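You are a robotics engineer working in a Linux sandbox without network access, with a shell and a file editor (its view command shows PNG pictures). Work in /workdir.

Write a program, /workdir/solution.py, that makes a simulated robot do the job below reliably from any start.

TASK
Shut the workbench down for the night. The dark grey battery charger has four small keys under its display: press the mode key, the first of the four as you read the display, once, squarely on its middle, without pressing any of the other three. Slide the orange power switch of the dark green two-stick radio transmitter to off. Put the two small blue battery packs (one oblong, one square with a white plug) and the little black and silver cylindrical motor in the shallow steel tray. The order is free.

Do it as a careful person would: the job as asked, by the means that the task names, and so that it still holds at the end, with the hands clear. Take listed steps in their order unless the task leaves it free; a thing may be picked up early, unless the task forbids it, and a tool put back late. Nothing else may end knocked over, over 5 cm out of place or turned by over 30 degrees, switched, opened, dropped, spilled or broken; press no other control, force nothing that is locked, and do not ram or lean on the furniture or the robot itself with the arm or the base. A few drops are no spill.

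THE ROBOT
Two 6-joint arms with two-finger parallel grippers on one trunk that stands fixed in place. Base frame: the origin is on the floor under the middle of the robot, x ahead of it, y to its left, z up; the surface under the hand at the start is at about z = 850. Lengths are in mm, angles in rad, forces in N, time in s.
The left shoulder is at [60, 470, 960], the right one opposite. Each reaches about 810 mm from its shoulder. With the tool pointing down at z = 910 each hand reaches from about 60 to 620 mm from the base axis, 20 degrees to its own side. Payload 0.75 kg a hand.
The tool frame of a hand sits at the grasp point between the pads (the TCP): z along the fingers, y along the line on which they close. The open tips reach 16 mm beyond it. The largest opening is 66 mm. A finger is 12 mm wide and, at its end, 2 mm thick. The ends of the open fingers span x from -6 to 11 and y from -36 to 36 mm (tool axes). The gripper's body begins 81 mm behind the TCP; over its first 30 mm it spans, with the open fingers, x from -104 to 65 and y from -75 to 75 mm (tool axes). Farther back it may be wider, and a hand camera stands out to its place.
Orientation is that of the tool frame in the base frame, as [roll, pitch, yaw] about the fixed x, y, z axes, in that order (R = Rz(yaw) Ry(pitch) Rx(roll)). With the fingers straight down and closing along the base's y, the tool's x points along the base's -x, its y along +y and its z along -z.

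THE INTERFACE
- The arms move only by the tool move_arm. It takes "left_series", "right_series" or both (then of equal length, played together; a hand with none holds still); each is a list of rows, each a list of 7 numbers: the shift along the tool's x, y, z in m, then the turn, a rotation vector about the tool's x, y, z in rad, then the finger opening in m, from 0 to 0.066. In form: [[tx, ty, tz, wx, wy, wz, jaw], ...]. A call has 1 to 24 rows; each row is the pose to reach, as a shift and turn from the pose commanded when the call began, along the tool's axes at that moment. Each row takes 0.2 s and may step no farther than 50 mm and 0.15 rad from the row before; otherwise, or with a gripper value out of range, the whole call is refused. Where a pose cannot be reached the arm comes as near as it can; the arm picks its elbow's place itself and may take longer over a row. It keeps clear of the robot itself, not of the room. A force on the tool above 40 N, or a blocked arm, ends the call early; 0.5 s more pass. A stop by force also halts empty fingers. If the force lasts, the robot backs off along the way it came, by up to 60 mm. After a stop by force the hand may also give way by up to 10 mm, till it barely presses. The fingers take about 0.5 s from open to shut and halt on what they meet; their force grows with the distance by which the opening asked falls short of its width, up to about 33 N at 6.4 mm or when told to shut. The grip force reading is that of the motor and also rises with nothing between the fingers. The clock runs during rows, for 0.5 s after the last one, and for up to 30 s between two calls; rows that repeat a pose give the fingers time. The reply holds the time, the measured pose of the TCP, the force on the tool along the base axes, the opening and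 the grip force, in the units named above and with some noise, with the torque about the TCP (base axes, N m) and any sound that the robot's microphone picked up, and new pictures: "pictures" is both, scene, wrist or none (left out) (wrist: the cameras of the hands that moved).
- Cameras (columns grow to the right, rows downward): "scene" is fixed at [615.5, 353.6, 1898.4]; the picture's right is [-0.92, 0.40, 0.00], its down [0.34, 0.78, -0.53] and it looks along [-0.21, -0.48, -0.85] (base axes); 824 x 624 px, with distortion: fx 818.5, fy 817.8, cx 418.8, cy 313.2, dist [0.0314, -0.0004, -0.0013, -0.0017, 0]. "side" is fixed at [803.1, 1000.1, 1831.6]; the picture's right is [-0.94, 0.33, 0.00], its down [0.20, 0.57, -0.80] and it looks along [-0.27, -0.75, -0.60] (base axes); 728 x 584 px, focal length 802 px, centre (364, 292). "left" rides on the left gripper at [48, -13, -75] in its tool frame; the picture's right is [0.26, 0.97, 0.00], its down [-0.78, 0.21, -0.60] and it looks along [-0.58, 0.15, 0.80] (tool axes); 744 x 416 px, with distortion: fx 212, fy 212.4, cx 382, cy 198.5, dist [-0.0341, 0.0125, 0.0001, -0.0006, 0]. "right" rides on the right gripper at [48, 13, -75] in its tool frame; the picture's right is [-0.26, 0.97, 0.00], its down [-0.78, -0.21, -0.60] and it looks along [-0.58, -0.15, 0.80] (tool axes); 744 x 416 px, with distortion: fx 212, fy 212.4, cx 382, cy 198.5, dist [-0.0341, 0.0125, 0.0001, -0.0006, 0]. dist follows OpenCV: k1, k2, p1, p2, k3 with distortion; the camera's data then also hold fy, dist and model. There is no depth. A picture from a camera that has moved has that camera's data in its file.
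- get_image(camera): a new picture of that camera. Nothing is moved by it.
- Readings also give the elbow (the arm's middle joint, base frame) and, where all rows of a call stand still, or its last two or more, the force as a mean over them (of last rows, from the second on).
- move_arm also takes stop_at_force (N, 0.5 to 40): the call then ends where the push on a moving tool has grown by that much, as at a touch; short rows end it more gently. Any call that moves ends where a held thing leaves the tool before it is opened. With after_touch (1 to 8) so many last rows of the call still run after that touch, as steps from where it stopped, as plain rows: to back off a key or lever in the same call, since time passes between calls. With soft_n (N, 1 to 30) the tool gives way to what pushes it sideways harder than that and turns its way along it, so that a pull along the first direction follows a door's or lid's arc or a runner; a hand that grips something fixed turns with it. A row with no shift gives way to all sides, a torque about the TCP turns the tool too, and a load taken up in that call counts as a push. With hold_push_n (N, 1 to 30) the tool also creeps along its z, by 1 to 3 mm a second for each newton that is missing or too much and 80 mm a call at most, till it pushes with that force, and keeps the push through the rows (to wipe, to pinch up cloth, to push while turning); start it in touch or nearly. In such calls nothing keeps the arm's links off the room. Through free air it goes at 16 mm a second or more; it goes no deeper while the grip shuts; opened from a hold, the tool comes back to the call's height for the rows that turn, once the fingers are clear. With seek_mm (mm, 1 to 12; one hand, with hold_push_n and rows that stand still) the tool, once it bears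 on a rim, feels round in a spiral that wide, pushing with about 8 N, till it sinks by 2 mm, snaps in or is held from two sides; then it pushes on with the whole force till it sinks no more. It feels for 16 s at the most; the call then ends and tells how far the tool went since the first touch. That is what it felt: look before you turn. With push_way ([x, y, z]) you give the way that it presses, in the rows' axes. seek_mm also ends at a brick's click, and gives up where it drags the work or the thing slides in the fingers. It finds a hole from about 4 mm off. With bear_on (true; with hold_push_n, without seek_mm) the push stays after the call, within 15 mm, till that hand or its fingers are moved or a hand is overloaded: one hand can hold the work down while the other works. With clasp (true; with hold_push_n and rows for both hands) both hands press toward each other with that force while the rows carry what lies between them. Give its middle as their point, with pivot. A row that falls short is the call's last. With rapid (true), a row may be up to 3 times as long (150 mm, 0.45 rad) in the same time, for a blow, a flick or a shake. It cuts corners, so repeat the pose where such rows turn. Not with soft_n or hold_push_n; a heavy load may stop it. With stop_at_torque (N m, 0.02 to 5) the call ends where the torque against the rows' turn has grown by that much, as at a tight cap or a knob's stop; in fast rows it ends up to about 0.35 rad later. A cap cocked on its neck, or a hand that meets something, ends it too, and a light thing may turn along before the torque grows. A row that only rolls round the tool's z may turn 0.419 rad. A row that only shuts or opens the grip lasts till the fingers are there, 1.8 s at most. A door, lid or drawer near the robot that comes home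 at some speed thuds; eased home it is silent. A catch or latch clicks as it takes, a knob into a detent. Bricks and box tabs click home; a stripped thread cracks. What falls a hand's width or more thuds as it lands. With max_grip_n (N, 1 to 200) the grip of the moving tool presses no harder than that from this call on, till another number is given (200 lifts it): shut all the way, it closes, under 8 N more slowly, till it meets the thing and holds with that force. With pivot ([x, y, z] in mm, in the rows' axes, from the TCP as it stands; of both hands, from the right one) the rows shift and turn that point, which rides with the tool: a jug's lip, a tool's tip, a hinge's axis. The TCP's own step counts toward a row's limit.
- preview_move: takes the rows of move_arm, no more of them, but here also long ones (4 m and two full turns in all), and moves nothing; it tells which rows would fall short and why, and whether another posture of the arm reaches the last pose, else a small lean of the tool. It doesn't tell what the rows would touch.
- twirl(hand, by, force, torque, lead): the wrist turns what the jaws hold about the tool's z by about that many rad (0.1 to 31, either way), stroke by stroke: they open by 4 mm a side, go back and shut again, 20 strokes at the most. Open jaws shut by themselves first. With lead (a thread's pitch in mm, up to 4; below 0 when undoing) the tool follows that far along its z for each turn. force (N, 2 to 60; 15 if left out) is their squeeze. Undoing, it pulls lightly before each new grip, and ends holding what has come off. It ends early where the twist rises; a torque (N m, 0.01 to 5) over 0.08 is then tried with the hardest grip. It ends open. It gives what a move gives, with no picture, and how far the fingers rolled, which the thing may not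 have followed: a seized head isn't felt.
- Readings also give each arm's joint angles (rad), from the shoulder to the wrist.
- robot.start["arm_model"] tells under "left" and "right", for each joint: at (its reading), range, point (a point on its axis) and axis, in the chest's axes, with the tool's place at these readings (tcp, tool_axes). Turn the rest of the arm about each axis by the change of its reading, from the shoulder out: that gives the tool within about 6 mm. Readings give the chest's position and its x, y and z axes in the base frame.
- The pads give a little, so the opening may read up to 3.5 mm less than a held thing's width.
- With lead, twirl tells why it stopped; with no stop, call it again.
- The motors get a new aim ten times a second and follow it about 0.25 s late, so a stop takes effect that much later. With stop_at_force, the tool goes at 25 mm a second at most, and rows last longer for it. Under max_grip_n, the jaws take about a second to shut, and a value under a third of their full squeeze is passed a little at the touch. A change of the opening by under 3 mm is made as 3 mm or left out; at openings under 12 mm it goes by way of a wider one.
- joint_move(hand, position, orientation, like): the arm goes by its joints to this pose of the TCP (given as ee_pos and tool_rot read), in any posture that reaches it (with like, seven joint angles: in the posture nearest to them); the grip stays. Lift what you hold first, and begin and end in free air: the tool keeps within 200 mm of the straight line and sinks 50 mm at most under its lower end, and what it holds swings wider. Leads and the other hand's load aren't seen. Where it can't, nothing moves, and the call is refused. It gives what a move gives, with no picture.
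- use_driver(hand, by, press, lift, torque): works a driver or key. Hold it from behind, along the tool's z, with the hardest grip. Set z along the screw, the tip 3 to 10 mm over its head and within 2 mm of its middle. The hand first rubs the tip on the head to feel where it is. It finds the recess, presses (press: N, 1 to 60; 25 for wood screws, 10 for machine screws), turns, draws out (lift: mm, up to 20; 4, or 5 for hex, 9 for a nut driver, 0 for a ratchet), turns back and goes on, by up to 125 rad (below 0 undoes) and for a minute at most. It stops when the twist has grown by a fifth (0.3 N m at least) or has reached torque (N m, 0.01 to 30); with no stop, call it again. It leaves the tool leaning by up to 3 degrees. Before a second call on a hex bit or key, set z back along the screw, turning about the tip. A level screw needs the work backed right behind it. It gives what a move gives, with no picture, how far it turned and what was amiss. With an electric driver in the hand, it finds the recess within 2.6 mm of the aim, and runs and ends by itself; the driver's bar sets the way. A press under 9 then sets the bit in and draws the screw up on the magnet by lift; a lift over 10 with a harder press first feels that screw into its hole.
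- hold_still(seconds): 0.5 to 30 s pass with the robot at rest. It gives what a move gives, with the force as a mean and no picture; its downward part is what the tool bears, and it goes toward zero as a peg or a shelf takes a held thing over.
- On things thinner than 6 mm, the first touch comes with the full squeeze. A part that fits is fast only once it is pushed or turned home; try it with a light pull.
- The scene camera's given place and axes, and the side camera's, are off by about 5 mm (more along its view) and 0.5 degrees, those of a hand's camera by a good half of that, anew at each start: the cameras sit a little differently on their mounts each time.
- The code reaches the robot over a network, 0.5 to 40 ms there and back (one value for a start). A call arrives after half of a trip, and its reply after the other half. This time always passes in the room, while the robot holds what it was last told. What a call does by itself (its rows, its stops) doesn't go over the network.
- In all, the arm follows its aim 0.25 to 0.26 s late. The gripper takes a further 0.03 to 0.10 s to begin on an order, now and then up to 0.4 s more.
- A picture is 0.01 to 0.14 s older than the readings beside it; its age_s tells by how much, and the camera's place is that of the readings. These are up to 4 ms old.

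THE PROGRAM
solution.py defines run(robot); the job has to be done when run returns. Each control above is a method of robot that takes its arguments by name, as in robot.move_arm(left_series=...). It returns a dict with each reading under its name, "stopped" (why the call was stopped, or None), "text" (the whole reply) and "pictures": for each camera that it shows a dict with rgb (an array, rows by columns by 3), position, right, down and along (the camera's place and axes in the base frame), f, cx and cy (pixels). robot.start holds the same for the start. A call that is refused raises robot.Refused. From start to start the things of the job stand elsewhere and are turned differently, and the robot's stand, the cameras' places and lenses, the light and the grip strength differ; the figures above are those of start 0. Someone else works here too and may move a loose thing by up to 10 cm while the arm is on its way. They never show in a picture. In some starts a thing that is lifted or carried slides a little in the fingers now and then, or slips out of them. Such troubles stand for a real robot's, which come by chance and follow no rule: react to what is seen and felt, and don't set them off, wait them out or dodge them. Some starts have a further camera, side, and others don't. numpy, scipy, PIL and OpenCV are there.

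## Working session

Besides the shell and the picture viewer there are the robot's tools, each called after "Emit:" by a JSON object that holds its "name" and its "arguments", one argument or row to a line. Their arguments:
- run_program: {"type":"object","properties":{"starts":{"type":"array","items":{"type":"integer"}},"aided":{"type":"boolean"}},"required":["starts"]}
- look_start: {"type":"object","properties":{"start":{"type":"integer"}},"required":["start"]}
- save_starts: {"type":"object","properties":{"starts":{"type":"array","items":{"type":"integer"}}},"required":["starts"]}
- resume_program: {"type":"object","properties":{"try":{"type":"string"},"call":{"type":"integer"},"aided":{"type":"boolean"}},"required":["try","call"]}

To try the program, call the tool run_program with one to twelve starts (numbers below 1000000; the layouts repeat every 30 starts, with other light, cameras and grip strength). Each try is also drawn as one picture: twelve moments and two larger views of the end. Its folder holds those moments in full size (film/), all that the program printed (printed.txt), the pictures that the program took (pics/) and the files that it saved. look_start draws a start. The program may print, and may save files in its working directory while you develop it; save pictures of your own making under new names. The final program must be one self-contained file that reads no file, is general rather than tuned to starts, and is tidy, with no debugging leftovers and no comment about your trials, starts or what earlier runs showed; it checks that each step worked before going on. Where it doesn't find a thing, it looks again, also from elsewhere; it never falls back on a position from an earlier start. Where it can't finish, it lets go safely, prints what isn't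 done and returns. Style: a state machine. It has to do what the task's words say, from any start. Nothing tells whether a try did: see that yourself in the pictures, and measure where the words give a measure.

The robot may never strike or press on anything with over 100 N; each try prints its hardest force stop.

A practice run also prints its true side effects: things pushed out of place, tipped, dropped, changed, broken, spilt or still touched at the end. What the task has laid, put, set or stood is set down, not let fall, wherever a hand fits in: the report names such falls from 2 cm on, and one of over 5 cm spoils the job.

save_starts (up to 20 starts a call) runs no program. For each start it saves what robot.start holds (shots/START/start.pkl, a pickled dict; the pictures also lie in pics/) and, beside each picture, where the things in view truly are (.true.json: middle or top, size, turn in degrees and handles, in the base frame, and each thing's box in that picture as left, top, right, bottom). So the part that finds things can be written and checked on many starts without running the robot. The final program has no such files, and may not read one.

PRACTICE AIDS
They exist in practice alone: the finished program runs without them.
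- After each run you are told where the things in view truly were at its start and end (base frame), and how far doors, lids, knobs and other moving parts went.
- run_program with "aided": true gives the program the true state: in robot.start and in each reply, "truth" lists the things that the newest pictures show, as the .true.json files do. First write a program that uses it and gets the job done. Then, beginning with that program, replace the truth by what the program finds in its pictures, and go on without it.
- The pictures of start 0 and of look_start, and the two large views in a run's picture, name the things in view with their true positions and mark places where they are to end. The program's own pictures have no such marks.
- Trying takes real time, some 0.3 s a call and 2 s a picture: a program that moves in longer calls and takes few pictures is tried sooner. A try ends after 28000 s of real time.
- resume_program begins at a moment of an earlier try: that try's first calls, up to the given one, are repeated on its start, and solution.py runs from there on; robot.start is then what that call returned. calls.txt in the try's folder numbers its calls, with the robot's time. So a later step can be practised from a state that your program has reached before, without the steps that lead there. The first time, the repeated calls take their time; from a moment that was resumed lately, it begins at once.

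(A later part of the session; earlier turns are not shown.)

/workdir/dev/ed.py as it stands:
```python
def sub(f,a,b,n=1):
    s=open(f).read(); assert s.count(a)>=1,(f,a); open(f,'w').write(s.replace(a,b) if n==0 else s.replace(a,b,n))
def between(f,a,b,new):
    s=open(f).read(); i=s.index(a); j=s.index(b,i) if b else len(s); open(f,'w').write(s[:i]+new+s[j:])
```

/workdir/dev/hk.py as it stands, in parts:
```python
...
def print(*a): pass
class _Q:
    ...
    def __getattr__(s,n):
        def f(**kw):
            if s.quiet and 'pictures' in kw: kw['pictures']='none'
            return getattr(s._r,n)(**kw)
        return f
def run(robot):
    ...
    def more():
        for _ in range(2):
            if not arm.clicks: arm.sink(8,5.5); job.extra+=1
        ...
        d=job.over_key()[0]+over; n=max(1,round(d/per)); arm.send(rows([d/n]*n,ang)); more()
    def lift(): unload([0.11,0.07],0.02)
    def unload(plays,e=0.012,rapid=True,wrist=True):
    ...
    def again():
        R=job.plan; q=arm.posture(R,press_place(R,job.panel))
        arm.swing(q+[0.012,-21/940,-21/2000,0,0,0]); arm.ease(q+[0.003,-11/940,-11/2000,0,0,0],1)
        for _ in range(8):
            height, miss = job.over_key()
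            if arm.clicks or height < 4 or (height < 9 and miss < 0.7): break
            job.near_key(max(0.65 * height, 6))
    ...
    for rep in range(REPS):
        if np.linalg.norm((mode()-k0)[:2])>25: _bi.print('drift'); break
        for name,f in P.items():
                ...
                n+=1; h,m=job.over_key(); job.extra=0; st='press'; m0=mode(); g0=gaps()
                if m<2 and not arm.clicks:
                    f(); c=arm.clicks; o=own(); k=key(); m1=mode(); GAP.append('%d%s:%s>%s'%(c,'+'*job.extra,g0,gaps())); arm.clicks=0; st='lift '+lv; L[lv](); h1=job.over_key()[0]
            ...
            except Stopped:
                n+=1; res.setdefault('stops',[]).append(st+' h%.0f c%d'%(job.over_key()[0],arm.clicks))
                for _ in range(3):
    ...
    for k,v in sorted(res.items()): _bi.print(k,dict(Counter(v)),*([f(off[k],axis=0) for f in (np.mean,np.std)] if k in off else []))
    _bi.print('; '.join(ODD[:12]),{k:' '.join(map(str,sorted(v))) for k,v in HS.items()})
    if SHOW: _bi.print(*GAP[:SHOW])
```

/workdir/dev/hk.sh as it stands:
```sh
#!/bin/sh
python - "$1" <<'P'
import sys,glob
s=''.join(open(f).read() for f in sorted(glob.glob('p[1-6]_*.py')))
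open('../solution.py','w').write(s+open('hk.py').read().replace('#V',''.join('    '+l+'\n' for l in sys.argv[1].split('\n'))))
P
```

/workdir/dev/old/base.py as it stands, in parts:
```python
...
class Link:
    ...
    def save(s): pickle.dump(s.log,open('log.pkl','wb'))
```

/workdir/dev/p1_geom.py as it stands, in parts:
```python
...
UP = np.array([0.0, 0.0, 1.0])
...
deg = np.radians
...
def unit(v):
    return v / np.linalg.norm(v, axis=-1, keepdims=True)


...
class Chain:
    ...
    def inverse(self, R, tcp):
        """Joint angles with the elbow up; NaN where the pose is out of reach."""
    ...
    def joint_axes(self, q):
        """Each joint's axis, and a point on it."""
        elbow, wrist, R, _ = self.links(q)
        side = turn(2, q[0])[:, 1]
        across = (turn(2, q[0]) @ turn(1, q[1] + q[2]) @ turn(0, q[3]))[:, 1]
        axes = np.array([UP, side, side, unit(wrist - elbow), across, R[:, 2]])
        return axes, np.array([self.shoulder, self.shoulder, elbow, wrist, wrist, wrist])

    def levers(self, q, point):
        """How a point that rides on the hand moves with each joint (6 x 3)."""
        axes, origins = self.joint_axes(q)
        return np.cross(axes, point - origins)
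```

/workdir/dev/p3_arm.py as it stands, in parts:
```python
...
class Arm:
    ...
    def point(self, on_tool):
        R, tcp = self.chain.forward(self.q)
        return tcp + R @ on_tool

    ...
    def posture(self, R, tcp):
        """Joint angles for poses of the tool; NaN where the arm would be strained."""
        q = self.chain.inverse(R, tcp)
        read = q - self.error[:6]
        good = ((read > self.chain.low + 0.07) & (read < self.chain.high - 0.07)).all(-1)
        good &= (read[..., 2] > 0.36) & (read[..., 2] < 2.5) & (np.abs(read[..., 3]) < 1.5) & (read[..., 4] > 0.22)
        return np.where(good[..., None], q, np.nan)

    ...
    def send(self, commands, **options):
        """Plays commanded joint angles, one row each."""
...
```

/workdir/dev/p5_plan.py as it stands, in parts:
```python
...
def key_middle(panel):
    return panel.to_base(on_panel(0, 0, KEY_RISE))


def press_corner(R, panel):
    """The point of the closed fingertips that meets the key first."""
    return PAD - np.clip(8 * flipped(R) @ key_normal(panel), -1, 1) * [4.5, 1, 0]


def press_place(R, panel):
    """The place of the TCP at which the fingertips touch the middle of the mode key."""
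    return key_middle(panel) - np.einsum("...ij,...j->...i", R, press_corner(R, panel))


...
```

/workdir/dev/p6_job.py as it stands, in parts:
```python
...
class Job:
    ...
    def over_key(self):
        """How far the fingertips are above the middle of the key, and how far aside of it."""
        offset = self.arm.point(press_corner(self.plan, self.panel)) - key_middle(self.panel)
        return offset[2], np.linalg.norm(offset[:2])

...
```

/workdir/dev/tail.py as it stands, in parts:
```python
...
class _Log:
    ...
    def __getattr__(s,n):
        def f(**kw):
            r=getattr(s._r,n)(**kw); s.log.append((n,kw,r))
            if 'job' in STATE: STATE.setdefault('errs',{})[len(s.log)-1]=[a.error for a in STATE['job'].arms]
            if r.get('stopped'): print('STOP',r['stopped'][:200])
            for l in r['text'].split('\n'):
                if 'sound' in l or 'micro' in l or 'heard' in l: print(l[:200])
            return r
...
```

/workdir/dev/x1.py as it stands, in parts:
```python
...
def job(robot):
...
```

Emit:
{"name": "run_program", "arguments": {
  "starts": [52,53],
  "aided": true
}}

```text
start 52: the program ran to its end; ended at 488 s after 317 calls; force stops 0; side effects: none; picture: runs/059_start52/film.png
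truly, at the start (base frame, mm): charger mode key middle [759.0, -212.0, 883.0], slid to -0.0 (shut 0.0, open 1.0); radio power switch middle [406.0, 100.0, 892.0], slid to 10.0 (shut 0.0, open 10.0); flat battery pack middle [248.0, -242.0, 856.0], turned 14.0 degrees; steel parts tray top [420.0, -130.0, 852.0], turned -90.0 degrees; small battery pack middle [299.0, -116.0, 855.0], turned 99.0 degrees; brushless motor middle [323.0, -216.0, 858.0], turned 120.0 degrees; charger minus key middle [761.0, -230.0, 883.0], slid to -0.0 (shut 0.0, open 1.0); charger plus key middle [764.0, -248.0, 883.0], slid to -0.0 (shut 0.0, open 1.0); charger start key middle [766.0, -265.0, 883.0], slid to -0.0 (shut 0.0, open 1.0); steering stick middle [434.0, 54.0, 913.0], turned to 0.0 degrees (shut 0.0, open 25.0); throttle stick middle [434.0, 146.0, 913.0], turned to -0.0 degrees (shut 0.0, open 25.0); radio transmitter middle [434.0, 100.0, 869.0], turned -90.0 degrees; steel parts tray middle [420.0, -130.0, 860.0], turned -90.0 degrees; front right wheel middle [581.0, -280.0, 966.0], turned to -0.0 degrees (shut 0.0, open 360.0); front left wheel middle [581.0, -382.0, 938.0], turned to -0.0 degrees (shut 0.0, open 360.0); cream pack balance plug middle [656.0, -276.0, 988.0], turned -35.0 degrees
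truly, at the end (base frame, mm): charger mode key middle [759.0, -212.0, 883.0], slid to -0.0 (shut 0.0, open 1.0); radio power switch middle [406.0, 100.0, 892.0], slid to 10.0 (shut 0.0, open 10.0); flat battery pack middle [248.0, -242.0, 856.0], turned 14.0 degrees; steel parts tray top [420.0, -130.0, 852.0], turned -90.0 degrees; small battery pack middle [299.0, -116.0, 855.0], turned 99.0 degrees; brushless motor middle [323.0, -216.0, 858.0], turned 120.0 degrees; charger minus key middle [761.0, -230.0, 883.0], slid to -0.0 (shut 0.0, open 1.0); charger plus key middle [764.0, -247.0, 883.0], slid to -0.0 (shut 0.0, open 1.0); charger start key middle [767.0, -265.0, 883.0], slid to -0.0 (shut 0.0, open 1.0); battery charger middle [806.0, -232.0, 881.0], turned 149.0 degrees; rear right wheel middle [736.0, -280.0, 966.0], turned to -0.0 degrees (shut 0.0, open 360.0); crawler battery socket middle [682.0, -293.0, 948.0], turned 90.0 degrees; cream pack plug middle [690.0, -258.0, 1009.0], turned 96.0 degrees; pack wire middle [829.0, -131.0, 884.0]; pack wire middle [834.0, -129.0, 880.0]; battery strap middle [675.0, -268.0, 1003.0], turned to 180.0 degrees (shut 0.0, open 180.0)
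truly, parts that move: charger mode key slides from 0 (shut) to 1 (open) mm: -0 at the start, -0 to 1.2 on the way, -0 at the end; radio power switch slides from 0 (shut) to 10 (open) mm: 10 at the start, 10 to 10 on the way, 10 at the end; charger minus key slides from 0 (shut) to 1 (open) mm: -0 at the start, -0 to -0 on the way, -0 at the end; charger plus key slides from 0 (shut) to 1 (open) mm: -0 at the start, -0 to -0 on the way, -0 at the end; charger start key slides from 0 (shut) to 1 (open) mm: -0 at the start, -0 to -0 on the way, -0 at the end; steering stick turns from 0 (shut) to 25 (open) degrees: 0 at the start, 0 to 0 on the way, 0 at the end; throttle stick turns from 0 (shut) to 25 (open) degrees: -0 at the start, -0 to -0 on the way, -0 at the end; front right wheel turns from 0 (shut) to 360 (open) degrees: -0 at the start, -0 to -0 on the way, -0 at the end
[ 50.9 -30.4  47.7 -91.6  69.2 -59.5] [ 22.  -54.2 -81.1] [ 757.8 -205.   881.9] 9 0.42
L A {0: 21} [25.4  0.   0.  11.1] [2.3 0.  0.  6. ]
L D {0: 20} [33.4  0.   0.  10.4] [2.5 0.  0.  5.2]
aim {'x0': 7}
p {'1': 38, '2': 3} [ 4.   0.7 -0.7 -1.1  1.2  0.   0. ] [1.7 0.8 0.7 0.2 0.  0.  0. ]
p A 2/0 h4.2 k1.2; p A 2/0 h4.8 k1.2; p A 2/0 h2.7 k1.2 {'A': '21 21 22 24 24 24 24 24 25 25 25 26 26 26 27 27 28 28 28 29 30', 'D': '30 30 30 31 31 31 31 32 33 33 34 35 35 35 35 35 36 36 36 38'}

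start 53: the program ran to its end; ended at 463 s after 301 calls; force stops 6, the hardest at 40 N; side effects: none; picture: runs/059_start53/film.png
truly, at the start (base frame, mm): charger mode key middle [808.0, -312.0, 883.0], slid to -0.0 (shut 0.0, open 1.0); radio power switch middle [390.0, 130.0, 892.0], slid to 10.0 (shut 0.0, open 10.0); flat battery pack middle [301.0, -251.0, 856.0], turned 25.0 degrees; steel parts tray top [404.0, -100.0, 852.0], turned -90.0 degrees; small battery pack middle [320.0, -60.0, 855.0], turned 166.0 degrees; brushless motor middle [432.0, -285.0, 858.0], turned -80.0 degrees; charger minus key middle [811.0, -330.0, 883.0], slid to -0.0 (shut 0.0, open 1.0); charger plus key middle [814.0, -348.0, 883.0], slid to -0.0 (shut 0.0, open 1.0); steering stick middle [418.0, 84.0, 913.0], turned to 0.0 degrees (shut 0.0, open 25.0); throttle stick middle [418.0, 176.0, 913.0], turned to -0.0 degrees (shut 0.0, open 25.0); radio transmitter middle [418.0, 130.0, 869.0], turned -90.0 degrees; steel parts tray middle [404.0, -100.0, 860.0], turned -90.0 degrees; cleaning brush middle [564.0, 200.0, 867.0], turned -10.0 degrees
truly, at the end (base frame, mm): charger mode key middle [806.0, -296.0, 883.0], slid to -0.0 (shut 0.0, open 1.0); radio power switch middle [390.0, 130.0, 892.0], slid to 10.0 (shut 0.0, open 10.0); flat battery pack middle [301.0, -251.0, 856.0], turned 25.0 degrees; steel parts tray top [404.0, -100.0, 852.0], turned -90.0 degrees; small battery pack middle [320.0, -60.0, 855.0], turned 166.0 degrees; brushless motor middle [432.0, -285.0, 858.0], turned -80.0 degrees; charger minus key middle [806.0, -314.0, 883.0], slid to -0.0 (shut 0.0, open 1.0); charger plus key middle [805.0, -332.0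, 883.0], slid to -0.0 (shut 0.0, open 1.0); charger start key middle [805.0, -350.0, 883.0], slid to -0.0 (shut 0.0, open 1.0); battery charger middle [850.0, -323.0, 881.0], turned 142.0 degrees; rear right wheel middle [786.0, -380.0, 966.0], turned to -0.0 degrees (shut 0.0, open 360.0); pack wire middle [879.0, -231.0, 884.0]; pack wire middle [884.0, -229.0, 880.0]; cream pack plug middle [740.0, -358.0, 1009.0], turned 96.0 degrees; banana plug middle [816.0, -399.0, 868.0], turned 54.0 degrees; banana plug middle [835.0, -399.0, 868.0], turned 48.0 degrees
truly, parts that move: charger mode key slides from 0 (shut) to 1 (open) mm: -0 at the start, -0 to 1.2 on the way, -0 at the end; radio power switch slides from 0 (shut) to 10 (open) mm: 10 at the start, 10 to 10 on the way, 10 at the end; charger minus key slides from 0 (shut) to 1 (open) mm: -0 at the start, -0 to -0 on the way, -0 at the end; charger plus key slides from 0 (shut) to 1 (open) mm: -0 at the start, -0 to -0 on the way, -0 at the end; steering stick turns from 0 (shut) to 25 (open) degrees: 0 at the start, 0 to 0 on the way, 0 at the end; throttle stick turns from 0 (shut) to 25 (open) degrees: -0 at the start, -0 to -0 on the way, -0 at the end; steering tie rod turns from 0 (shut) to 30 (open) degrees: -0 at the start, -0 to -0 on the way, -0 at the end; front left wheel turns from 0 (shut) to 360 (open) degrees: -0 at the start, -0 to -0 on the way, -0 at the end
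[ 30.4 -26.9  41.2 -75.4  56.1 -83.7] [ 21.6 -54.3 -81.2] [ 810.3 -315.7  881.3] 8 0.28
L A {0: 20} [26.4 -0.4  0.  14. ] [2.2 0.5 0.  5.9]
L D {0: 21} [33.6 -0.2  0.  13. ] [4.9 0.5 0.2 6.4]
aim {'x0': 4}
p {'1': 39, '2': 2} [ 4.5  2.  -0.1  0.   1.2  0.5  0. ] [1.5 0.6 0.7 0.3 0.  0.5 0. ]
stops {'aim h2 c0': 1, 'aim h3 c0': 1, 'aim h4 c0': 1}
p D 2/0 h6.1 k1.2; p D 2/0 h1.8 k1.2 {'A': '22 24 24 24 25 25 25 26 26 26 26 28 28 28 28 28 29 29 29 30', 'D': '14 31 32 32 33 33 33 33 33 33 35 35 35 36 36 36 36 37 37 38 38'}
```

```bash
cd /workdir/runs; ls -d 0[2-5]*| tr '\n' ' '; for d in 04[1-9]* 05[1-6]*; do echo "== $d"; head -c 900 $d/printed.txt; ls $d | tr '\n' ' '; done 2>/dev/null | cut -c1-220 | head -230
```

```text
020_start12 020_start14 020_start15 020_start16 020_start17 020_start5 021_start16 022_start16 023_start16 024_start16 025_start16 026_start16 027_start16 028_start17 029_start16 030_start16 031_start16 032_start16 033_start16 034_start16 035_start16 036_start16 037_start16 038_start17 039_start14 040_start20 040_start22 040_start23 040_start24 040_start26 040_start27 041_start17 041_start24 041_start27 042_start27 043_start27 044_start22 045_start24 046_start27 047_start22 048_start27 049_start27 050_start23 050_start24 050_start28 050_start29 051_start23 051_start24 051_start27 051_start29 052_start23 052_start24 052_start29 053_start24 053_start29 054_start29 055_start29 056_start29 057_start32 057_start50 057_start52 057_start59 058_start50 059_start52 059_start53 == 041_start17
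[21] panel 0.31 [ 757.5 -265.5  882.5] 11 0.11
[23] panel [ 758.  -265.7  884.2] 8 0.28 164
[24] panel [ 758.3 -266.   883.6] 9 0.33 135
[33] aim [5.9 0.1]
[34] heard: click
[34] press 1 [ 1.7  0.2 -0.7]
[42] The workbench is shut down.
[42] cpu 63
calls.txt film film.png log.pkl pics printed.txt solution.py == 041_start24
[21] panel 0.29 [ 762.  -254.2  882.5] 10 0.09
[23] panel [ 763.3 -255.6  881.9] 9 0.25 164
[24] panel [ 764.1 -255.8  881.9] 8 0.31 141
[29] aim [9.1 0.4]
[30] heard: click
[30] press 1 [ 1.3 -1.5 -0.2]
[38] The workbench is shut down.
[38] cpu 63
calls.txt film film.png log.pkl pics printed.txt solution.py == 041_start27
[21] panel 0.25 [ 759.2 -313.   882.5] 9 0.19
[23] panel [ 761.2 -313.6  881.2] 8 0.27 158
[24] panel [ 761.  -313.6  881.2] 8 0.28 132
[31] aim [7.3 0.1]
[32] heard: click
[32] press 1 [ 2.8 -0.  -0.8]
[40] The workbench is shut down.
[40] cpu 64
calls.txt film film.png log.pkl pics printed.txt solution.py == 042_start27
[ 0.37 -0.46  0.78 -1.1   0.61 -1.07] [ 0.55 -0.24 -0.8 ]
p5.5 {'1': 21, '1/': 3, '2': 1} [ 2.5  0.  -0.8] [0.6 0.  0.2]
p3 {'1': 21, '1/': 2, '2': 2} [ 2.5  0.  -0.8] [0.8 0.1 0.2]
h3 {'1': 17, '2': 3, 'x0': 4, '1/': 1} [ 2.1  0.  -0.5] [0.6 0.  0.3]
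calls.txt film film.png printed.txt solution.py == 043_start27
[ 0.37 -0.46  0.78 -1.1   0.61 -1.07] [ 0.55 -0.24 -0.8 ]
p5.5 w15 key 1.20 h 0.6 (1, (11.7)) 1
p5.5 w15 key 1.20 h 0.3 (1, (11.9)) 1
p5.5o22 w15 key 1.20 h 0.2 (1, (8.9)) 1
p5.5o22 w15 key 1.20 h 0.2 (1, (8.0)) 1
p5.5o22 w15 key 1.20 h -0.4 (1, (10.7)) 1
p4o18 w15 key 1.20 h 0.0 (1, (11.3)) 1
p5.5o22 w15 key 1.20 h -0.3 (1, (6.4)) (1, (13.3)) 1
p5.5o22 w15 key 1.20 h -0.1 (1, (10.0)) 1
p4o18 w15 key 1.20 h -0.4 (1, (10.0)) 1
p5.5o22 w15 key 1.20 h -0.3 (1, (9.3)) 1
p4o18 w15 key 1.20 h -0.3 (1, (8.8)) 1
p5.5o22 w15 key 1.20 h -0.3 (1, (11.5)) 1
p4o18 w15 key 1.20 h 0.0 (1, (8.1)) 1
L w15 {1: 13, 0: 18} [ 1.1  0.2 10.7] [0.3 0.7 2.1]
p5.5 {'1/': 2, '1': 25, '2': 2, 'x0': 1} [ 2.3  0.  -0.9] [0.8 0.1 0.2]
leave stops {'p5.5o22': 1, 'p4o18': 1}
p5.5o22 {'1': 21, '2': 1, '1/': 7, 'x0': 1} [ 2.9  0.4 -1.4] [0.7 0.5 0.3]
p4o18 {'1': 23, 'x0': 3, '1/': 4} [ 2.7  0.1 -1.1] [0.8 0.5 0.3]
L rap {calls.txt film film.png printed.txt solution.py == 044_start22
[ 0.53 -0.25  0.4  -1.    0.77 -0.68] [ 0.35 -0.52 -0.78]
fast {'x1': 7, '3/': 1, '2': 3, '3': 5, 'x0': 4} [-2.2  0.   0.   1.  10.6  0.1] [1.1 0.5 0.9 0.4 1.5 0.3]
6 {'3': 8, '1': 1, 'x1': 6, '7': 1, '2': 3, 'x0': 1} [-2.2 -0.6 -0.1  1.1 12.3  0.1] [0.7 0.5 0.4 0.2 1.7 0.1]
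3 {'2': 7, '4': 3, 'x0': 2, '3': 3, 'x1': 3, '1': 2} [-2.4 -0.8 -0.2  1.2 12.   0.1] [0.7 0.4 0.3 0.1 1.5 0.1]
calls.txt film film.png printed.txt solution.py == 045_start24
[ 0.45 -0.39  0.68 -1.19  0.61 -0.84] [ 0.51 -0.39 -0.76]
a sw65 key -0.00 h 23.5 (4, (29.9)) 4
b sw key -0.00 h 19.2 (4, (19.3)) 4
c sw key -0.00 h 18.0 (1, (18.0)) 1
b sw key 1.20 h 0.1 (1, (1.3)) (1, (2.8)) (1, (11.3)) 1
b sw key 1.20 h -0.8 (0, (-0.0)) (1, (0.2)) (1, (0.9)) (1, (3.4)) (1, (8.7)) 1
(12, 6) gaps [ 0  3 12 11  5  0] doubles at
(4, 12, 4) gaps [ 1  5 13  8  4  0] doubles at
(7, 7, 5) gaps [ 1  8  7 12  3  0] doubles at
L sw {0: 50, 4: 1, 1: 3} [1.2 0.3 1. ] [0.2 3.6 3.6]
a {'1': 30, 'x4': 1, '1/': 1} [ 1.6  0.  -1.1] [0.8 0.3 0.4]
b {'1': 28, 'x4': 1, '1/': 3} [ 1.9  0.2 -1.3] [0.5 0.4 0.4]
c {'1': 31, 'x1': 1} [ 1.6  0.2 -1.2] [0.5 0.4 0.4]
L sw65 {0: 38, 4: 1} [1.2 0.3 4.7] [0.2 3.8 5. ]
leave stops {'c': 3, 'a': 3, 'b': 3}
calls.txt film film.png printed.txt solution.py == 046_start27
[ 0.37 -0.46  0.78 -1.1   0.61 -1.07] [ 0.55 -0.24 -0.8 ]
c rap70 key 1.20 h -0.0 (1, (9.7)) 1
(12, 4) gaps [ 0  3  5 13 11  1] doubles at 2.5 2.7 3.3
(7, 7, 3) gaps [ 0  0 11 10  9  2] doubles at 1.7 2.6
L sw65 {0: 42} [1.1 0.4 4.6] [0.3 1.  1.8]
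a {'1': 30, '2': 3, 'x0': 1} [ 2.2  0.  -0.8] [0.9 0.1 0.2]
c {'1': 29, 'x0': 2, '2': 2, '1/': 1} [ 2.4  0.  -0.9] [0.8 0.1 0.2]
p {'1': 30, '2': 4} [ 2.2  0.  -0.8] [0.7 0.  0.2]
L rap70 {0: 59, 1: 1} [1.2 0.3 8.2] [0.2 0.8 2.1]
calls.txt film film.png printed.txt solution.py == 047_start22
[ 0.53 -0.25  0.4  -1.    0.77 -0.68] [ 0.35 -0.52 -0.78]
a rap70 key -0.00 h 1.6 (1, (5.2)) (1, (11.1)) 1
(12, 4) gaps [3 9 8 6 4 3] doubles at 1.8 4.5
(7, 7, 3) gaps [3 8 5 8 6 3] doubles at
L sw65 {0: 45} [ 1.2 -0.3  2.3] [0.2 0.7 2.5]
a {'1': 31, '2': 2, 'x0': 1} [ 0.9  0.  -1. ] [0.8 0.  0.2]
c {'1': 33, 'x0': 1} [ 1.  0. -1.] [0.8 0.  0.2]
p {'1': 33, 'x0': 1} [ 1.1  0.  -0.8] [0.8 0.1 0.2]
L rap70 {0: 56, 1: 1} [ 1.2 -0.4  5.1] [0.2 0.4 4.3]
calls.txt film film.png printed.txt solution.py == 048_start27
[ 0.42 -0.51  0.85 -1.14  0.7  -0.28] [ 0.29 -0.54 -0.79]
p sw65 key 0.40 h 2.1 (2, (6.1)) (2, (14.9)) 2
(7, 7, 3) gaps [2 3 4 4 6 2] doubles at
L sw65 {0: 43, 2: 1} [ 1.1 -0.1  4.4] [0.3 1.5 2.9]
c {'1': 21, 'x0': 1} [ 1.9  0.2 -1.5] [0.5 0.3 0.3]
leave stops {'p': 1}
p {'1/': 1, '1': 20, 'x0': 1} [ 1.8 -0.  -1.2] [0.7 0.3 0.2]
[ 0.45 -0.37  0.53 -1.    0.95 -0.21] [ 0.24 -0.57 -0.78]
c sw65 key -0.00 h 10.0 (1, (10.0)) 1
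c sw65 key -0.00 h 7.9 (1, (8.4)) 1
p sw65 key 1.20 h 0.6 (1, (2.2)) (1, (11.2)) 1
p sw65 key 1.20 h 0.5 (1, (3.4)) (1, (10.8)) 1
c sw65 key 0.60 h 1.5 (1, (2.1)) (1, (10.9)) 1
p sw65 key 0.80 h 1.3 (1, (5.7)) (1, (16.0)) 1
p sw65 key 0.20 h 2.6 (2, (5.8)) (2, (15.5)) 2
p sw65 key 0.30 h 1.3 (2, (4.3)) (2, (9.3)) 2
p sw65 key -0.00 h 2.2 (1, (9.3)) 1
c sw65 key 0.10 h 2.1 (1, (4.3)) (1, (11.5)) 1
p sw65 key -0.00 h 7.5 (2, (10.3)) 2
(7, 7, 3) gaps [0 4 5 6 6 0] doublescalls.txt film film.png pics printed.txt solution.py == 049_start27
[ 0.44 -0.39  0.55 -0.95  0.96 -0.24] [ 0.25 -0.55 -0.8 ]
L e20r4 {'0b': 3, '0': 12, '0c': 2} [13.4 14.5 19.8  3.3] [3.2 7.4 9.  2. ]
p {'1': 78, 'x4': 2, 'x5': 1, '1/': 6, 'x0': 2, '1(2)': 1} [ 1.1  0.  -1.6] [0.7 0.2 0.3]
L e20 {'0b': 4, '0': 11, '0c': 1} [14.9 14.1 17.4  3.1] [3.9 5.9 8.7 1.6]
L e35 {'5c': 1, '0': 14} [13.   9.1 12.9  7.3] [4.2 2.2 8.7 2. ]
L e35r4 {'1c': 1, '0c': 1, '0': 16, '2': 1, '1': 1} [12.4 12.2 14.   8.7] [3.6 7.1 7.9 2.9]
L e0 {'0b': 10, '2a': 1, '0': 5, '1a': 1, '1b': 1, '1': 1} [12.  21.  24.   0.1] [ 2.1 10.1  7.1  0.5]
calls.txt film film.png pics printed.txt solution.py == 051_start23
[31] panel 0.32 [ 808.2 -315.2  882.5] 8 0.16
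[34] panel [ 809.9 -315.8  881.7] 7 0.26 107
[35] panel [ 808.2 -315.2  881.9] 8 0.20 103
[39] aim [3.1 1. ] [  35.2  -21.8   37.6 -110.3   64.9  146.3] [-70.7  -5.3 -70.5]
[40] heard: click
[40] press 1 [ 0.6 -0.5 -1.5]
[41] left [61.3  6.6]
[44] The workbench is shut down.
[44] cpu 63
calls.txt film film.png log.pkl pics printed.txt solution.py == 051_start24
[31] panel 0.31 [ 761.5 -255.   882.5] 11 0.10
[34] panel [ 762.6 -254.8  883.2] 9 0.20 115
[35] panel [ 761.4 -254.3  883.2] 10 0.19 109
[39] aim [3.8 0.5] [  50.6  -24.1   41.3 -118.1   87.5  145. ] [-69.8 -23.  -67.8]
[40] heard: click
[40] press 1 [-0.1 -0.5 -1.4]
[41] left [58.6  8.3]
[43] The workbench is shut down.
[43] cpu 65
calls.txt film film.png log.pkl pics printed.txt solution.py == 051_start27
[33] panel 0.26 [ 759.5 -314.   882.5] 7 0.22
[38] panel [ 766.6 -313.8  884.6] 19 0.07 135
[39] panel [ 758.1 -309.9  885.9] 30 0.09 106
[41] aim [8.8 0.5] [ 43.3 -24.3  30.5 -94.9 106.1 269.4] [-49.9  62.3 -60.2]
[42] heard: click
[42] press 1 [-0.8 -0.6 -5.1]
[43] left [48.6  7.2]
[45] The workbench is shut down.
[45] cpu 65
calls.txt film film.png log.pkl pics printed.txt solution.py == 051_start29
[29] panel 0.24 [ 763.5 -214.   882.5] 9 0.08
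[29] key: there is no clear way to it
[31] panel 0.25 [ 762.2 -214.8  882.5] 9 0.07
[34] panel [ 763.7 -214.6  882.9] 8 0.25 110
[35] panel [ 762.6 -213.6  883.6] 8 0.20 103
[37] aim [6.8 0.1] [  53.6  -22.3   36.7 -114.7   80.   153.7] [-70.4  -4.5 -70.9]
[38] heard: click
[38] press 1 [ 0.6 -1.  -1.5]
[39] heard: click
[39] left [53.4  7.6]
[42] The workbench is shut down.
[42] cpu 72
calls.txt film film.png log.pkl pics printed.txt solution.py == 052_start23
Traceback (most recent call last):
  File "solution.py", line 1621, in run
    nxt=job.aim_at_key(); sight,travel=job.sight_panel,arm.travel
  File "solution.py", line 1545, in aim_at_key
    self.sight_panel(arm.view())
    ~~~~~~~~~~~~~~~~^^^^^^^^^^^^
  File "solution.py", line 1514, in sight_panel
    raise Trouble("the keys are not to be seen from close by")
<run_path>.Trouble: the keys are not to be seen from close by
calls.txt film film.png pics printed.txt solution.py == 052_start24
[  45.7  -37.6   63.8 -109.9   65.2  -39.7] [ 25.5 -56.9 -78.2] [ 762.3 -253.4  880.9] 8 0.34
L l {0: 33, 1: 6} [12.7] [2.]
aim {'x0': 1}
p {'1': 39} [ 6.2  0.3 -0.4 -2.5  1.2] [1.8 0.6 0.7 0.3 0. ]
p l 1/1 h6.7 k1.2; p l 1/1 h2.9 k1.2; p l 1/1 h7.0 k1.2; p l 1/1 h6.1 k1.2; p l 1/1 h7.2 k1.2; p l 1/1 h5.3 k1.2
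calls.txt film film.png pics printed.txt solution.py == 052_start29
Traceback (most recent call last):
  File "solution.py", line 1621, in run
    nxt=job.aim_at_key(); sight,travel=job.sight_panel,arm.travel
  File "solution.py", line 1545, in aim_at_key
    self.sight_panel(arm.view())
    ~~~~~~~~~~~~~~~~^^^^^^^^^^^^
  File "solution.py", line 1514, in sight_panel
    raise Trouble("the keys are not to be seen from close by")
<run_path>.Trouble: the keys are not to be seen from close by
calls.txt film film.png pics printed.txt solution.py == 053_start24
[  46.   -34.5   56.4 -100.7   71.3  -30. ] [ 16.4 -58.  -79.8] [ 762.5 -254.   880.9] 9 0.31
L cur {0: 38, 1: 1} [18.2 -0.2  0. ] [2.  0.4 0. ]
L uw {0: 38} [ 8.1 -0.2  0. ] [1.9 0.4 0. ]
aim {'x0': 3}
p {'1': 67, '0++': 2, '1++': 8} [ 4.9  0.5 -0.1 -1.4  1.2  0.2  0. ] [1.5 0.8 0.8 0.3 0.2 0.4 0. ]
p cur 1/1 h3.5 k1.2
calls.txt film film.png pics printed.txt solution.py == 053_start29
[  50.2  -32.1   56.  -113.4   62.8  -38.6] [ 23.  -59.7 -76.9] [ 763.8 -213.8  881.2] 8 0.37
L cur {0: 16, 1: 1} [15.3  0.1  0. ] [3.1 0.5 0. ]
L rap {0: 18} [24.8 -0.1  0. ] [3.4 0.3 0. ]
L u {0: 18} [ 7.4 -0.1  0.1] [3.5 0.6 0.2]
L uw {0: 12} [7.8 0.  0. ] [3.5 0.  0. ]
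aim {'x0': 8}
p {'1': 31, '0++': 34} [5.4 2.5 0.8 1.6 0.4 0.1 0. ] [2.1 1.5 1.4 2.1 0.5 0.3 0.2]
stops {'press': 6, 'lift uw': 1}
p cur 1/1 h7.6 k1.2
calls.txt film film.png pics printed.txt solution.py == 054_start29
[  50.4  -30.9   53.9 -110.5   65.4  -40.9] [ 23.2 -59.7 -76.8] [ 764.  -214.3  881.2] 8 0.35
L uw {0: 23, 1: 1} [15.2  0.   0. ] [3.2 0.  0. ]
aim {'x0': 2}
p {'1': 13, '0++': 11} [5.3 2.1 0.1 1.1 0.5 0.  0. ] [2.  1.5 1.5 1.8 0.6 0.  0. ]
stops {'press': 4}
p uw 1/1 h3.6 k1.2
1:12,12,44>6,12,42 1:10,12,43>4,13,42 0++:8,14,46>4,18,47 0++:31,-2,31>22,1,27 0++:12,10,38>5,9,35 0++:15,9,41>5,10,36 1:13,12,45>7,13,43 1:11,12,45>5,13,43 1:8,15,48>4,17,47 0++:8,17,50>4,21,51 0++:11,9,37>7,8,35 0++:15
calls.txt film film.png pics printed.txt solution.py == 055_start29
[749.5, -218.8, 893.5] [-1.995, -0.094, -1.64] [2.1, 2.1, 5.0] [0.49, 1.04, 0.0, 0.819, -1.237, 0.581, -0.223]
it found no way there; nothing moved
calls.txt film film.png pics printed.txt solution.py == 056_start29
calls.txt film film.png pics printed.txt solution.py 
```

```bash
cd /workdir/dev; python - <<'E'
from ed import *
sub('hk.py',"    def lift(): unload","""    def joint(over,per,share):
        d=job.over_key()[0]+over; n=max(1,round(d/per)); lv=-arm.chain.levers(arm.q,key_middle(job.panel))[:,2]
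        step=np.array([0,(1-share)/lv[1],share/lv[2],0,0,0])*d
        arm.send(arm.sent+np.linspace(0,1,n+1)[1:,None]*step); more()
    def lift(): unload""")
E
./hk.sh 'REPS=60; SHOW=0
P={"S":lambda:joint(13,5.5,0),"J":lambda:joint(14,5.5,0.35)}'
```

```text
(no output)
```

Emit:
{"name": "run_program", "arguments": {
  "starts": [52],
  "aided": true
}}

```text
start 52: the program ran to its end; ended at 929 s after 687 calls; force stops 0; side effects: none; picture: runs/060_start52/film.png
truly, at the start (base frame, mm): charger mode key middle [759.0, -212.0, 883.0], slid to -0.0 (shut 0.0, open 1.0); radio power switch middle [406.0, 100.0, 892.0], slid to 10.0 (shut 0.0, open 10.0); flat battery pack middle [248.0, -242.0, 856.0], turned 14.0 degrees; steel parts tray top [420.0, -130.0, 852.0], turned -90.0 degrees; small battery pack middle [299.0, -116.0, 855.0], turned 99.0 degrees; brushless motor middle [323.0, -216.0, 858.0], turned 120.0 degrees; charger minus key middle [761.0, -230.0, 883.0], slid to -0.0 (shut 0.0, open 1.0); charger plus key middle [764.0, -248.0, 883.0], slid to -0.0 (shut 0.0, open 1.0); charger start key middle [766.0, -265.0, 883.0], slid to -0.0 (shut 0.0, open 1.0); steering stick middle [434.0, 54.0, 913.0], turned to 0.0 degrees (shut 0.0, open 25.0); throttle stick middle [434.0, 146.0, 913.0], turned to -0.0 degrees (shut 0.0, open 25.0); radio transmitter middle [434.0, 100.0, 869.0], turned -90.0 degrees; steel parts tray middle [420.0, -130.0, 860.0], turned -90.0 degrees; front right wheel middle [581.0, -280.0, 966.0], turned to -0.0 degrees (shut 0.0, open 360.0); front left wheel middle [581.0, -382.0, 938.0], turned to -0.0 degrees (shut 0.0, open 360.0); cream pack balance plug middle [656.0, -276.0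, 988.0], turned -35.0 degrees
truly, at the end (base frame, mm): charger mode key middle [759.0, -212.0, 883.0], slid to -0.0 (shut 0.0, open 1.0); radio power switch middle [406.0, 100.0, 892.0], slid to 10.0 (shut 0.0, open 10.0); flat battery pack middle [248.0, -242.0, 856.0], turned 14.0 degrees; steel parts tray top [420.0, -130.0, 852.0], turned -90.0 degrees; small battery pack middle [299.0, -116.0, 855.0], turned 99.0 degrees; brushless motor middle [323.0, -216.0, 858.0], turned 120.0 degrees; charger minus key middle [762.0, -230.0, 883.0], slid to -0.0 (shut 0.0, open 1.0); charger plus key middle [765.0, -247.0, 883.0], slid to -0.0 (shut 0.0, open 1.0); charger start key middle [767.0, -265.0, 883.0], slid to -0.0 (shut 0.0, open 1.0); battery charger middle [807.0, -232.0, 881.0], turned 149.0 degrees; rear right wheel middle [736.0, -280.0, 966.0], turned to -0.0 degrees (shut 0.0, open 360.0); crawler battery socket middle [682.0, -293.0, 948.0], turned 90.0 degrees; pack wire middle [829.0, -131.0, 884.0]; pack wire middle [834.0, -129.0, 880.0]; cream pack plug middle [690.0, -258.0, 1009.0], turned 96.0 degrees; battery strap middle [675.0, -268.0, 1003.0], turned to 180.0 degrees (shut 0.0, open 180.0)
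truly, parts that move: charger mode key slides from 0 (shut) to 1 (open) mm: -0 at the start, -0 to 1.2 on the way, -0 at the end; radio power switch slides from 0 (shut) to 10 (open) mm: 10 at the start, 10 to 10 on the way, 10 at the end; charger minus key slides from 0 (shut) to 1 (open) mm: -0 at the start, -0 to -0 on the way, -0 at the end; charger plus key slides from 0 (shut) to 1 (open) mm: -0 at the start, -0 to -0 on the way, -0 at the end; charger start key slides from 0 (shut) to 1 (open) mm: -0 at the start, -0 to -0 on the way, -0 at the end; steering stick turns from 0 (shut) to 25 (open) degrees: 0 at the start, 0 to 0 on the way, 0 at the end; throttle stick turns from 0 (shut) to 25 (open) degrees: -0 at the start, -0 to -0 on the way, -0 at the end; front right wheel turns from 0 (shut) to 360 (open) degrees: -0 at the start, -0 to -0 on the way, -0 at the end
[ 51.8 -26.4  41.7 -94.5  73.  -55.5] [ 23.5 -54.2 -80.7] [ 758.6 -204.5  881.4] 9 0.42
J {'1': 32, '2': 16} [ 4.5 -1.2 -0.9 -0.   1.2  0.4  0. ] [2.  0.8 0.6 0.2 0.  0.5 0. ]
L l {0: 96} [28.4 -0.4  0.  11.1] [3.  0.5 0.  5.7]
S {'1': 35, '2': 13} [ 4.3 -0.4 -0.7 -0.1  1.2  0.4  0. ] [1.7 0.8 0.7 0.2 0.  0.5 0. ]
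aim {'x0': 17, 'x1': 6, 'x2': 1}
S l 2/0 h3.4 k1.2; S l 2/0 h1.9 k1.2; J l 2/0 h8.9 k1.2; S l 2/0 h6.3 k1.2; J l 2/0 h2.9 k1.2; S l 2/0 h7.3 k1.2; S l 2/0 h2.3 k1.2; J l 2/0 h4.6 k1.2; S l 2/0 h5.5 k1.2; J l 2/0 h0.7 k1.2; J l 2/0 h1.8 k1.2; J l 2/0 h2.3 k1.2 {'l': '22 23 23 23 23 23 23 23 24 24 24 24 24 25 25 25 25 26 26 26 26 26 26 26 26 26 26 27 27 27 27 27 27 27 27 27 27 27 28 28 28 28 28 28 28 29 29 29 29 29 29 29 29 29 29 29 29 29 29 30 30 30 30 30 30 30 30 30 30 31 31 31 31 31 31 31 31 31 31 31 31 31 31 32 32 32 32 32 32 32 33 34 34 34 35 35'}
```

```bash
cd /workdir/dev; python - <<'E'
from ed import *
sub('hk.py',"    def lift(): unload","""    def slant(over,per,ang,elbow=0.01):
        d=job.over_key()[0]+over; n=max(1,round(d/per)); r=unit((key_middle(job.panel)-arm.chain.shoulder)*[1,1,0])
        A=np.c_[arm.chain.levers(arm.q,key_middle(job.panel)),10*arm.chain.joint_axes(arm.q)[0],1000*np.eye(6)[:,2]].T
        step=np.linalg.lstsq(A,np.r_[d*(-UP+r*np.tan(deg(ang))),0,0,0,1000*elbow],rcond=None)[0]; STEP[ang]=step*100
        arm.send(arm.sent+np.linspace(0,1,n+1)[1:,None]*step); more()
    STEP={}; SEQ=[]
    def lift(): unload""")
sub('hk.py',"""            height, miss = job.over_key()
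            if arm.clicks or height < 4 or (height < 9 and miss < 0.7): break""","""            height, miss = job.over_key(); SEQ.append((n,*(arm.point(press_corner(job.plan,job.panel))-key_middle(job.panel)),arm.clicks,*arm.read,*arm.sent))
            if arm.clicks or height < 5 or (height < 9 and miss < 1.0): break""")
sub('hk.py',"if m<2 and not arm.clicks:","if m<2.5 and not arm.clicks:")
sub('hk.py',"{k:' '.join(map(str,sorted(v))) for k,v in HS.items()})","STEP); np.save('seq.npy',np.array(SEQ))")
sub('hk.py',"ODD[:12]","ODD[:8]")
E
./hk.sh 'REPS=45; SHOW=0
P={"W10":lambda:slant(14,5.5,10),"W22":lambda:slant(14,5.5,22)}'
```

```text
(no output)
```

Emit:
{"name": "run_program", "arguments": {
  "starts": [52],
  "aided": true
}}

```text
start 52: the program crashed; ended at 225 s after 100 calls; force stops 7, the hardest at 40 N; side effects: none; picture: runs/061_start52/film.png
truly, at the start (base frame, mm): charger mode key middle [759.0, -212.0, 883.0], slid to -0.0 (shut 0.0, open 1.0); radio power switch middle [406.0, 100.0, 892.0], slid to 10.0 (shut 0.0, open 10.0); flat battery pack middle [248.0, -242.0, 856.0], turned 14.0 degrees; steel parts tray top [420.0, -130.0, 852.0], turned -90.0 degrees; small battery pack middle [299.0, -116.0, 855.0], turned 99.0 degrees; brushless motor middle [323.0, -216.0, 858.0], turned 120.0 degrees; charger minus key middle [761.0, -230.0, 883.0], slid to -0.0 (shut 0.0, open 1.0); charger plus key middle [764.0, -248.0, 883.0], slid to -0.0 (shut 0.0, open 1.0); charger start key middle [766.0, -265.0, 883.0], slid to -0.0 (shut 0.0, open 1.0); steering stick middle [434.0, 54.0, 913.0], turned to 0.0 degrees (shut 0.0, open 25.0); throttle stick middle [434.0, 146.0, 913.0], turned to -0.0 degrees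 (shut 0.0, open 25.0); radio transmitter middle [434.0, 100.0, 869.0], turned -90.0 degrees; steel parts tray middle [420.0, -130.0, 860.0], turned -90.0 degrees; front right wheel middle [581.0, -280.0, 966.0], turned to -0.0 degrees (shut 0.0, open 360.0); front left wheel middle [581.0, -382.0, 938.0], turned to -0.0 degrees (shut 0.0, open 360.0); cream pack balance plug middle [656.0, -276.0, 988.0], turned -35.0 degrees
truly, at the end (base frame, mm): charger mode key middle [761.0, -205.0, 883.0], slid to -0.0 (shut 0.0, open 1.0); radio power switch middle [406.0, 100.0, 892.0], slid to 10.0 (shut 0.0, open 10.0); flat battery pack middle [248.0, -242.0, 856.0], turned 14.0 degrees; steel parts tray top [420.0, -130.0, 852.0], turned -90.0 degrees; small battery pack middle [299.0, -116.0, 855.0], turned 99.0 degrees; brushless motor middle [323.0, -216.0, 858.0], turned 120.0 degrees; charger minus key middle [763.0, -223.0, 883.0], slid to -0.0 (shut 0.0, open 1.0); charger plus key middle [764.0, -241.0, 883.0], slid to -0.0 (shut 0.0, open 1.0); charger start key middle [765.0, -259.0, 883.0], slid to -0.0 (shut 0.0, open 1.0); battery charger middle [807.0, -228.0, 881.0], turned 148.0 degrees; rear right wheel middle [736.0, -280.0, 966.0], turned to -0.0 degrees (shut 0.0, open 360.0); pack wire middle [829.0, -131.0, 884.0]; pack wire middle [834.0, -129.0, 880.0]; crawler battery socket middle [682.0, -293.0, 948.0], turned 90.0 degrees; cream pack plug middle [690.0, -258.0, 1009.0], turned 96.0 degrees; large battery pack middle [790.0, -89.0, 863.0], turned 118.0 degrees
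truly, parts that move: charger mode key slides from 0 (shut) to 1 (open) mm: -0 at the start, -0 to 1.2 on the way, -0 at the end; radio power switch slides from 0 (shut) to 10 (open) mm: 10 at the start, 10 to 10 on the way, 10 at the end; charger minus key slides from 0 (shut) to 1 (open) mm: -0 at the start, -0 to -0 on the way, -0 at the end; charger plus key slides from 0 (shut) to 1 (open) mm: -0 at the start, -0 to -0 on the way, -0 at the end; charger start key slides from 0 (shut) to 1 (open) mm: -0 at the start, -0 to -0 on the way, -0 at the end; steering stick turns from 0 (shut) to 25 (open) degrees: 0 at the start, 0 to 0 on the way, 0 at the end; throttle stick turns from 0 (shut) to 25 (open) degrees: -0 at the start, -0 to -0 on the way, -0 at the end; front right wheel turns from 0 (shut) to 360 (open) degrees: -0 at the start, -0 to -0 on the way, -0 at the end
[ 51.5 -29.7  45.3 -93.6  71.9 -57.6] [ 23.1 -54.2 -80.8] [ 757.8 -205.5  881.9] 9 0.41
  r = _umath_linalg.det(a, signature=signature)
Traceback (most recent call last):
  File "solution.py", line 1669, in run
    job.panel.position=p0+(mode()-k0)*[1,1,0]; job.panel.yaw=y0+yaw(); arm.clicks=0; again()
                                                                                     ~~~~~^^
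  File "solution.py", line 1656, in again
    arm.swing(q+[0.012,-21/940,-21/2000,0,0,0]); arm.ease(q+[0.003,-11/940,-11/2000,0,0,0],1)
    ~~~~~~~~~^^^^^^^^^^^^^^^^^^^^^^^^^^^^^^^^^^
  File "solution.py", line 635, in swing
    self.follow(np.linspace(self.q, goal, 12)[1:], 25, **options)
    ~~~~~~~~~~~^^^^^^^^^^^^^^^^^^^^^^^^^^^^^^^^^^^^^^^^^^^^^^^^^^
  File "solution.py", line 603, in follow
    commands, way = self.commands(path, pace)
                    ~~~~~~~~~~~~~^^^^^^^^^^^^
  File "solution.py", line 590, in commands
    length = np.r_[0, np.cumsum(self.strides(path, pace) + 1e-9)]
                                ~~~~~~~~~~~~^^^^^^^^^^^^
  File "solution.py", line 565, in strides
    turned = Rotation.from_matrix(flipped(R[:-1]) @ R[1:]).magnitude()
             ~~~~~~~~~~~~~~~~~~~~^^^^^^^^^^^^^^^^^^^^^^^^^
  File "scipy/spatial/transform/_rotation.pyx", line 1159, in scipy.spatial.transform._rotation.Rotation.from_matrix
numpy.linalg.LinAlgError: SVD did not converge
```

```bash
cd /workdir/runs/061_start52; tail -75 calls.txt | awk '{printf "%s:%s%s ", $1,$2,($4=="joint_move"?"J":"")}'; ls
```

```text
26:75.2 27:80.4 28:84.6 29:88.8 30:121.8 31:123.7 32:125.8 33:133.1 34:135.4 35:137.3 36:141.3 37:144.4 38:148.2 39:150.2 40:155.6 41:160.6 42:161.8 43:163.1 44:164.0 45:165.4 46:166.8 47:168.1 48:169.3 49:170.4 50:171.1J 51:172.1 52:172.8J 53:173.8 54:174.5J 55:175.4 56:176.9 57:178.2 58:179.1 59:180.1 60:180.9J 61:181.8 62:182.6J 63:183.5 64:184.6 65:185.3J 66:186.3 67:187.6 68:188.2 69:189.0J 70:189.9 71:191.2 72:192.5 73:193.7 74:195.0 75:196.0 76:197.3 77:198.7 78:199.6 79:200.9 80:202.2 81:203.3 82:204.5 83:205.4 84:206.8 85:208.1 86:209.2 87:210.4 88:211.3 89:212.6 90:213.9 91:215.1 92:216.4 93:217.3 94:218.6 95:219.9 96:221.1 97:222.2 98:223.3 99:224.4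 100:225.4 calls.txt
film
film.png
pics
printed.txt
solution.py
```

```bash
cd /workdir/dev; python - <<'E'
from ed import *
sub('hk.py',"q=arm.posture(R,press_place(R,job.panel))","q=arm.chain.inverse(R,press_place(R,job.panel))")
sub('hk.py',">25: _bi.print('drift'); break",">8 or len(res.get('stops',[]))>3: _bi.print('drift'); break")
sub('hk.py',"append(st+' h%.0f c%d'%(job.over_key()[0],arm.clicks))","append(name+' '+st+' h%.0f c%d %s'%(job.over_key()[0],arm.clicks,rb.F))")
sub('hk.py',"            return getattr(s._r,n)(**kw)","            r=getattr(s._r,n)(**kw)\n            if r.get('stopped'): s.F=r['stopped'][:90]\n            return r")
E
./hk.sh 'REPS=80; SHOW=0
P={"W5":lambda:slant(14,5.5,5,0.014)}'
```

```text
(no output)
```

Emit:
{"name": "run_program", "arguments": {
  "starts": [52],
  "aided": true
}}

```text
start 52: the program ran to its end; ended at 590 s after 401 calls; force stops 0; side effects: none; picture: runs/062_start52/film.png
truly, at the start (base frame, mm): charger mode key middle [759.0, -212.0, 883.0], slid to -0.0 (shut 0.0, open 1.0); radio power switch middle [406.0, 100.0, 892.0], slid to 10.0 (shut 0.0, open 10.0); flat battery pack middle [248.0, -242.0, 856.0], turned 14.0 degrees; steel parts tray top [420.0, -130.0, 852.0], turned -90.0 degrees; small battery pack middle [299.0, -116.0, 855.0], turned 99.0 degrees; brushless motor middle [323.0, -216.0, 858.0], turned 120.0 degrees; charger minus key middle [761.0, -230.0, 883.0], slid to -0.0 (shut 0.0, open 1.0); charger plus key middle [764.0, -248.0, 883.0], slid to -0.0 (shut 0.0, open 1.0); charger start key middle [766.0, -265.0, 883.0], slid to -0.0 (shut 0.0, open 1.0); steering stick middle [434.0, 54.0, 913.0], turned to 0.0 degrees (shut 0.0, open 25.0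); throttle stick middle [434.0, 146.0, 913.0], turned to -0.0 degrees (shut 0.0, open 25.0); radio transmitter middle [434.0, 100.0, 869.0], turned -90.0 degrees; steel parts tray middle [420.0, -130.0, 860.0], turned -90.0 degrees; front right wheel middle [581.0, -280.0, 966.0], turned to -0.0 degrees (shut 0.0, open 360.0); front left wheel middle [581.0, -382.0, 938.0], turned to -0.0 degrees (shut 0.0, open 360.0); cream pack balance plug middle [656.0, -276.0, 988.0], turned -35.0 degrees
truly, at the end (base frame, mm): charger mode key middle [768.0, -209.0, 883.0], slid to -0.0 (shut 0.0, open 1.0); radio power switch middle [406.0, 100.0, 892.0], slid to 10.0 (shut 0.0, open 10.0); flat battery pack middle [248.0, -242.0, 856.0], turned 14.0 degrees; steel parts tray top [420.0, -130.0, 852.0], turned -90.0 degrees; small battery pack middle [299.0, -116.0, 855.0], turned 99.0 degrees; brushless motor middle [323.0, -216.0, 858.0], turned 120.0 degrees; charger minus key middle [770.0, -227.0, 883.0], slid to -0.0 (shut 0.0, open 1.0); charger plus key middle [772.0, -245.0, 883.0], slid to -0.0 (shut 0.0, open 1.0); charger start key middle [774.0, -263.0, 883.0], slid to -0.0 (shut 0.0, open 1.0); battery charger middle [814.0, -231.0, 881.0], turned 104.0 degrees; rear right wheel middle [736.0, -280.0, 966.0], turned to -0.0 degrees (shut 0.0, open 360.0); pack wire middle [829.0, -131.0, 884.0]; pack wire middle [834.0, -129.0, 880.0]; crawler battery socket middle [682.0, -293.0, 948.0], turned 90.0 degrees; cream pack plug middle [690.0, -258.0, 1009.0], turned 96.0 degrees; battery strap middle [675.0, -268.0, 1003.0], turned to 180.0 degrees (shut 0.0, open 180.0)
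truly, parts that move: charger mode key slides from 0 (shut) to 1 (open) mm: -0 at the start, -0 to 1.2 on the way, -0 at the end; radio power switch slides from 0 (shut) to 10 (open) mm: 10 at the start, 10 to 10 on the way, 10 at the end; charger minus key slides from 0 (shut) to 1 (open) mm: -0 at the start, -0 to -0 on the way, -0 at the end; charger plus key slides from 0 (shut) to 1 (open) mm: -0 at the start, -0 to -0 on the way, -0 at the end; charger start key slides from 0 (shut) to 1 (open) mm: -0 at the start, -0 to -0 on the way, -0 at the end; steering stick turns from 0 (shut) to 25 (open) degrees: 0 at the start, 0 to 0 on the way, 0 at the end; throttle stick turns from 0 (shut) to 25 (open) degrees: -0 at the start, -0 to -0 on the way, -0 at the end; front right wheel turns from 0 (shut) to 360 (open) degrees: -0 at the start, -0 to -0 on the way, -0 at the end
[ 51.8 -26.9  40.6 -92.1  75.7 -58.9] [ 23.6 -54.2 -80.6] [ 758.2 -205.5  882.5] 9 0.41
drift
L l {0: 63, 1: 1} [29.1 -0.5 -0.1 11.8] [3.9 0.5 0.4 6.9]
W5 {'1': 39, '2': 22, '3': 3} [ 4.4  1.9  0.3 -1.4  1.2  0.7  0.2] [1.7 1.  0.8 0.3 0.  0.6 0.4]
aim {'x2': 1, 'x0': 7, 'x1': 3}
W5 l 2/0 h4.5 k1.2; W5 l 2/0 h2.8 k1.2; W5 l 3/0 h0.3 k1.2; W5 l 2/0 h4.9 k1.2; W5 l 2/0 h4.0 k1.2; W5 l 2/0 h4.4 k1.2; W5 l 2/0 h4.1 k1.2; W5 l 2/0 h4.7 k1.2 {5: array([-0.1,  2.5,  1.4, -3.2, -3.2,  4.4])}
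```

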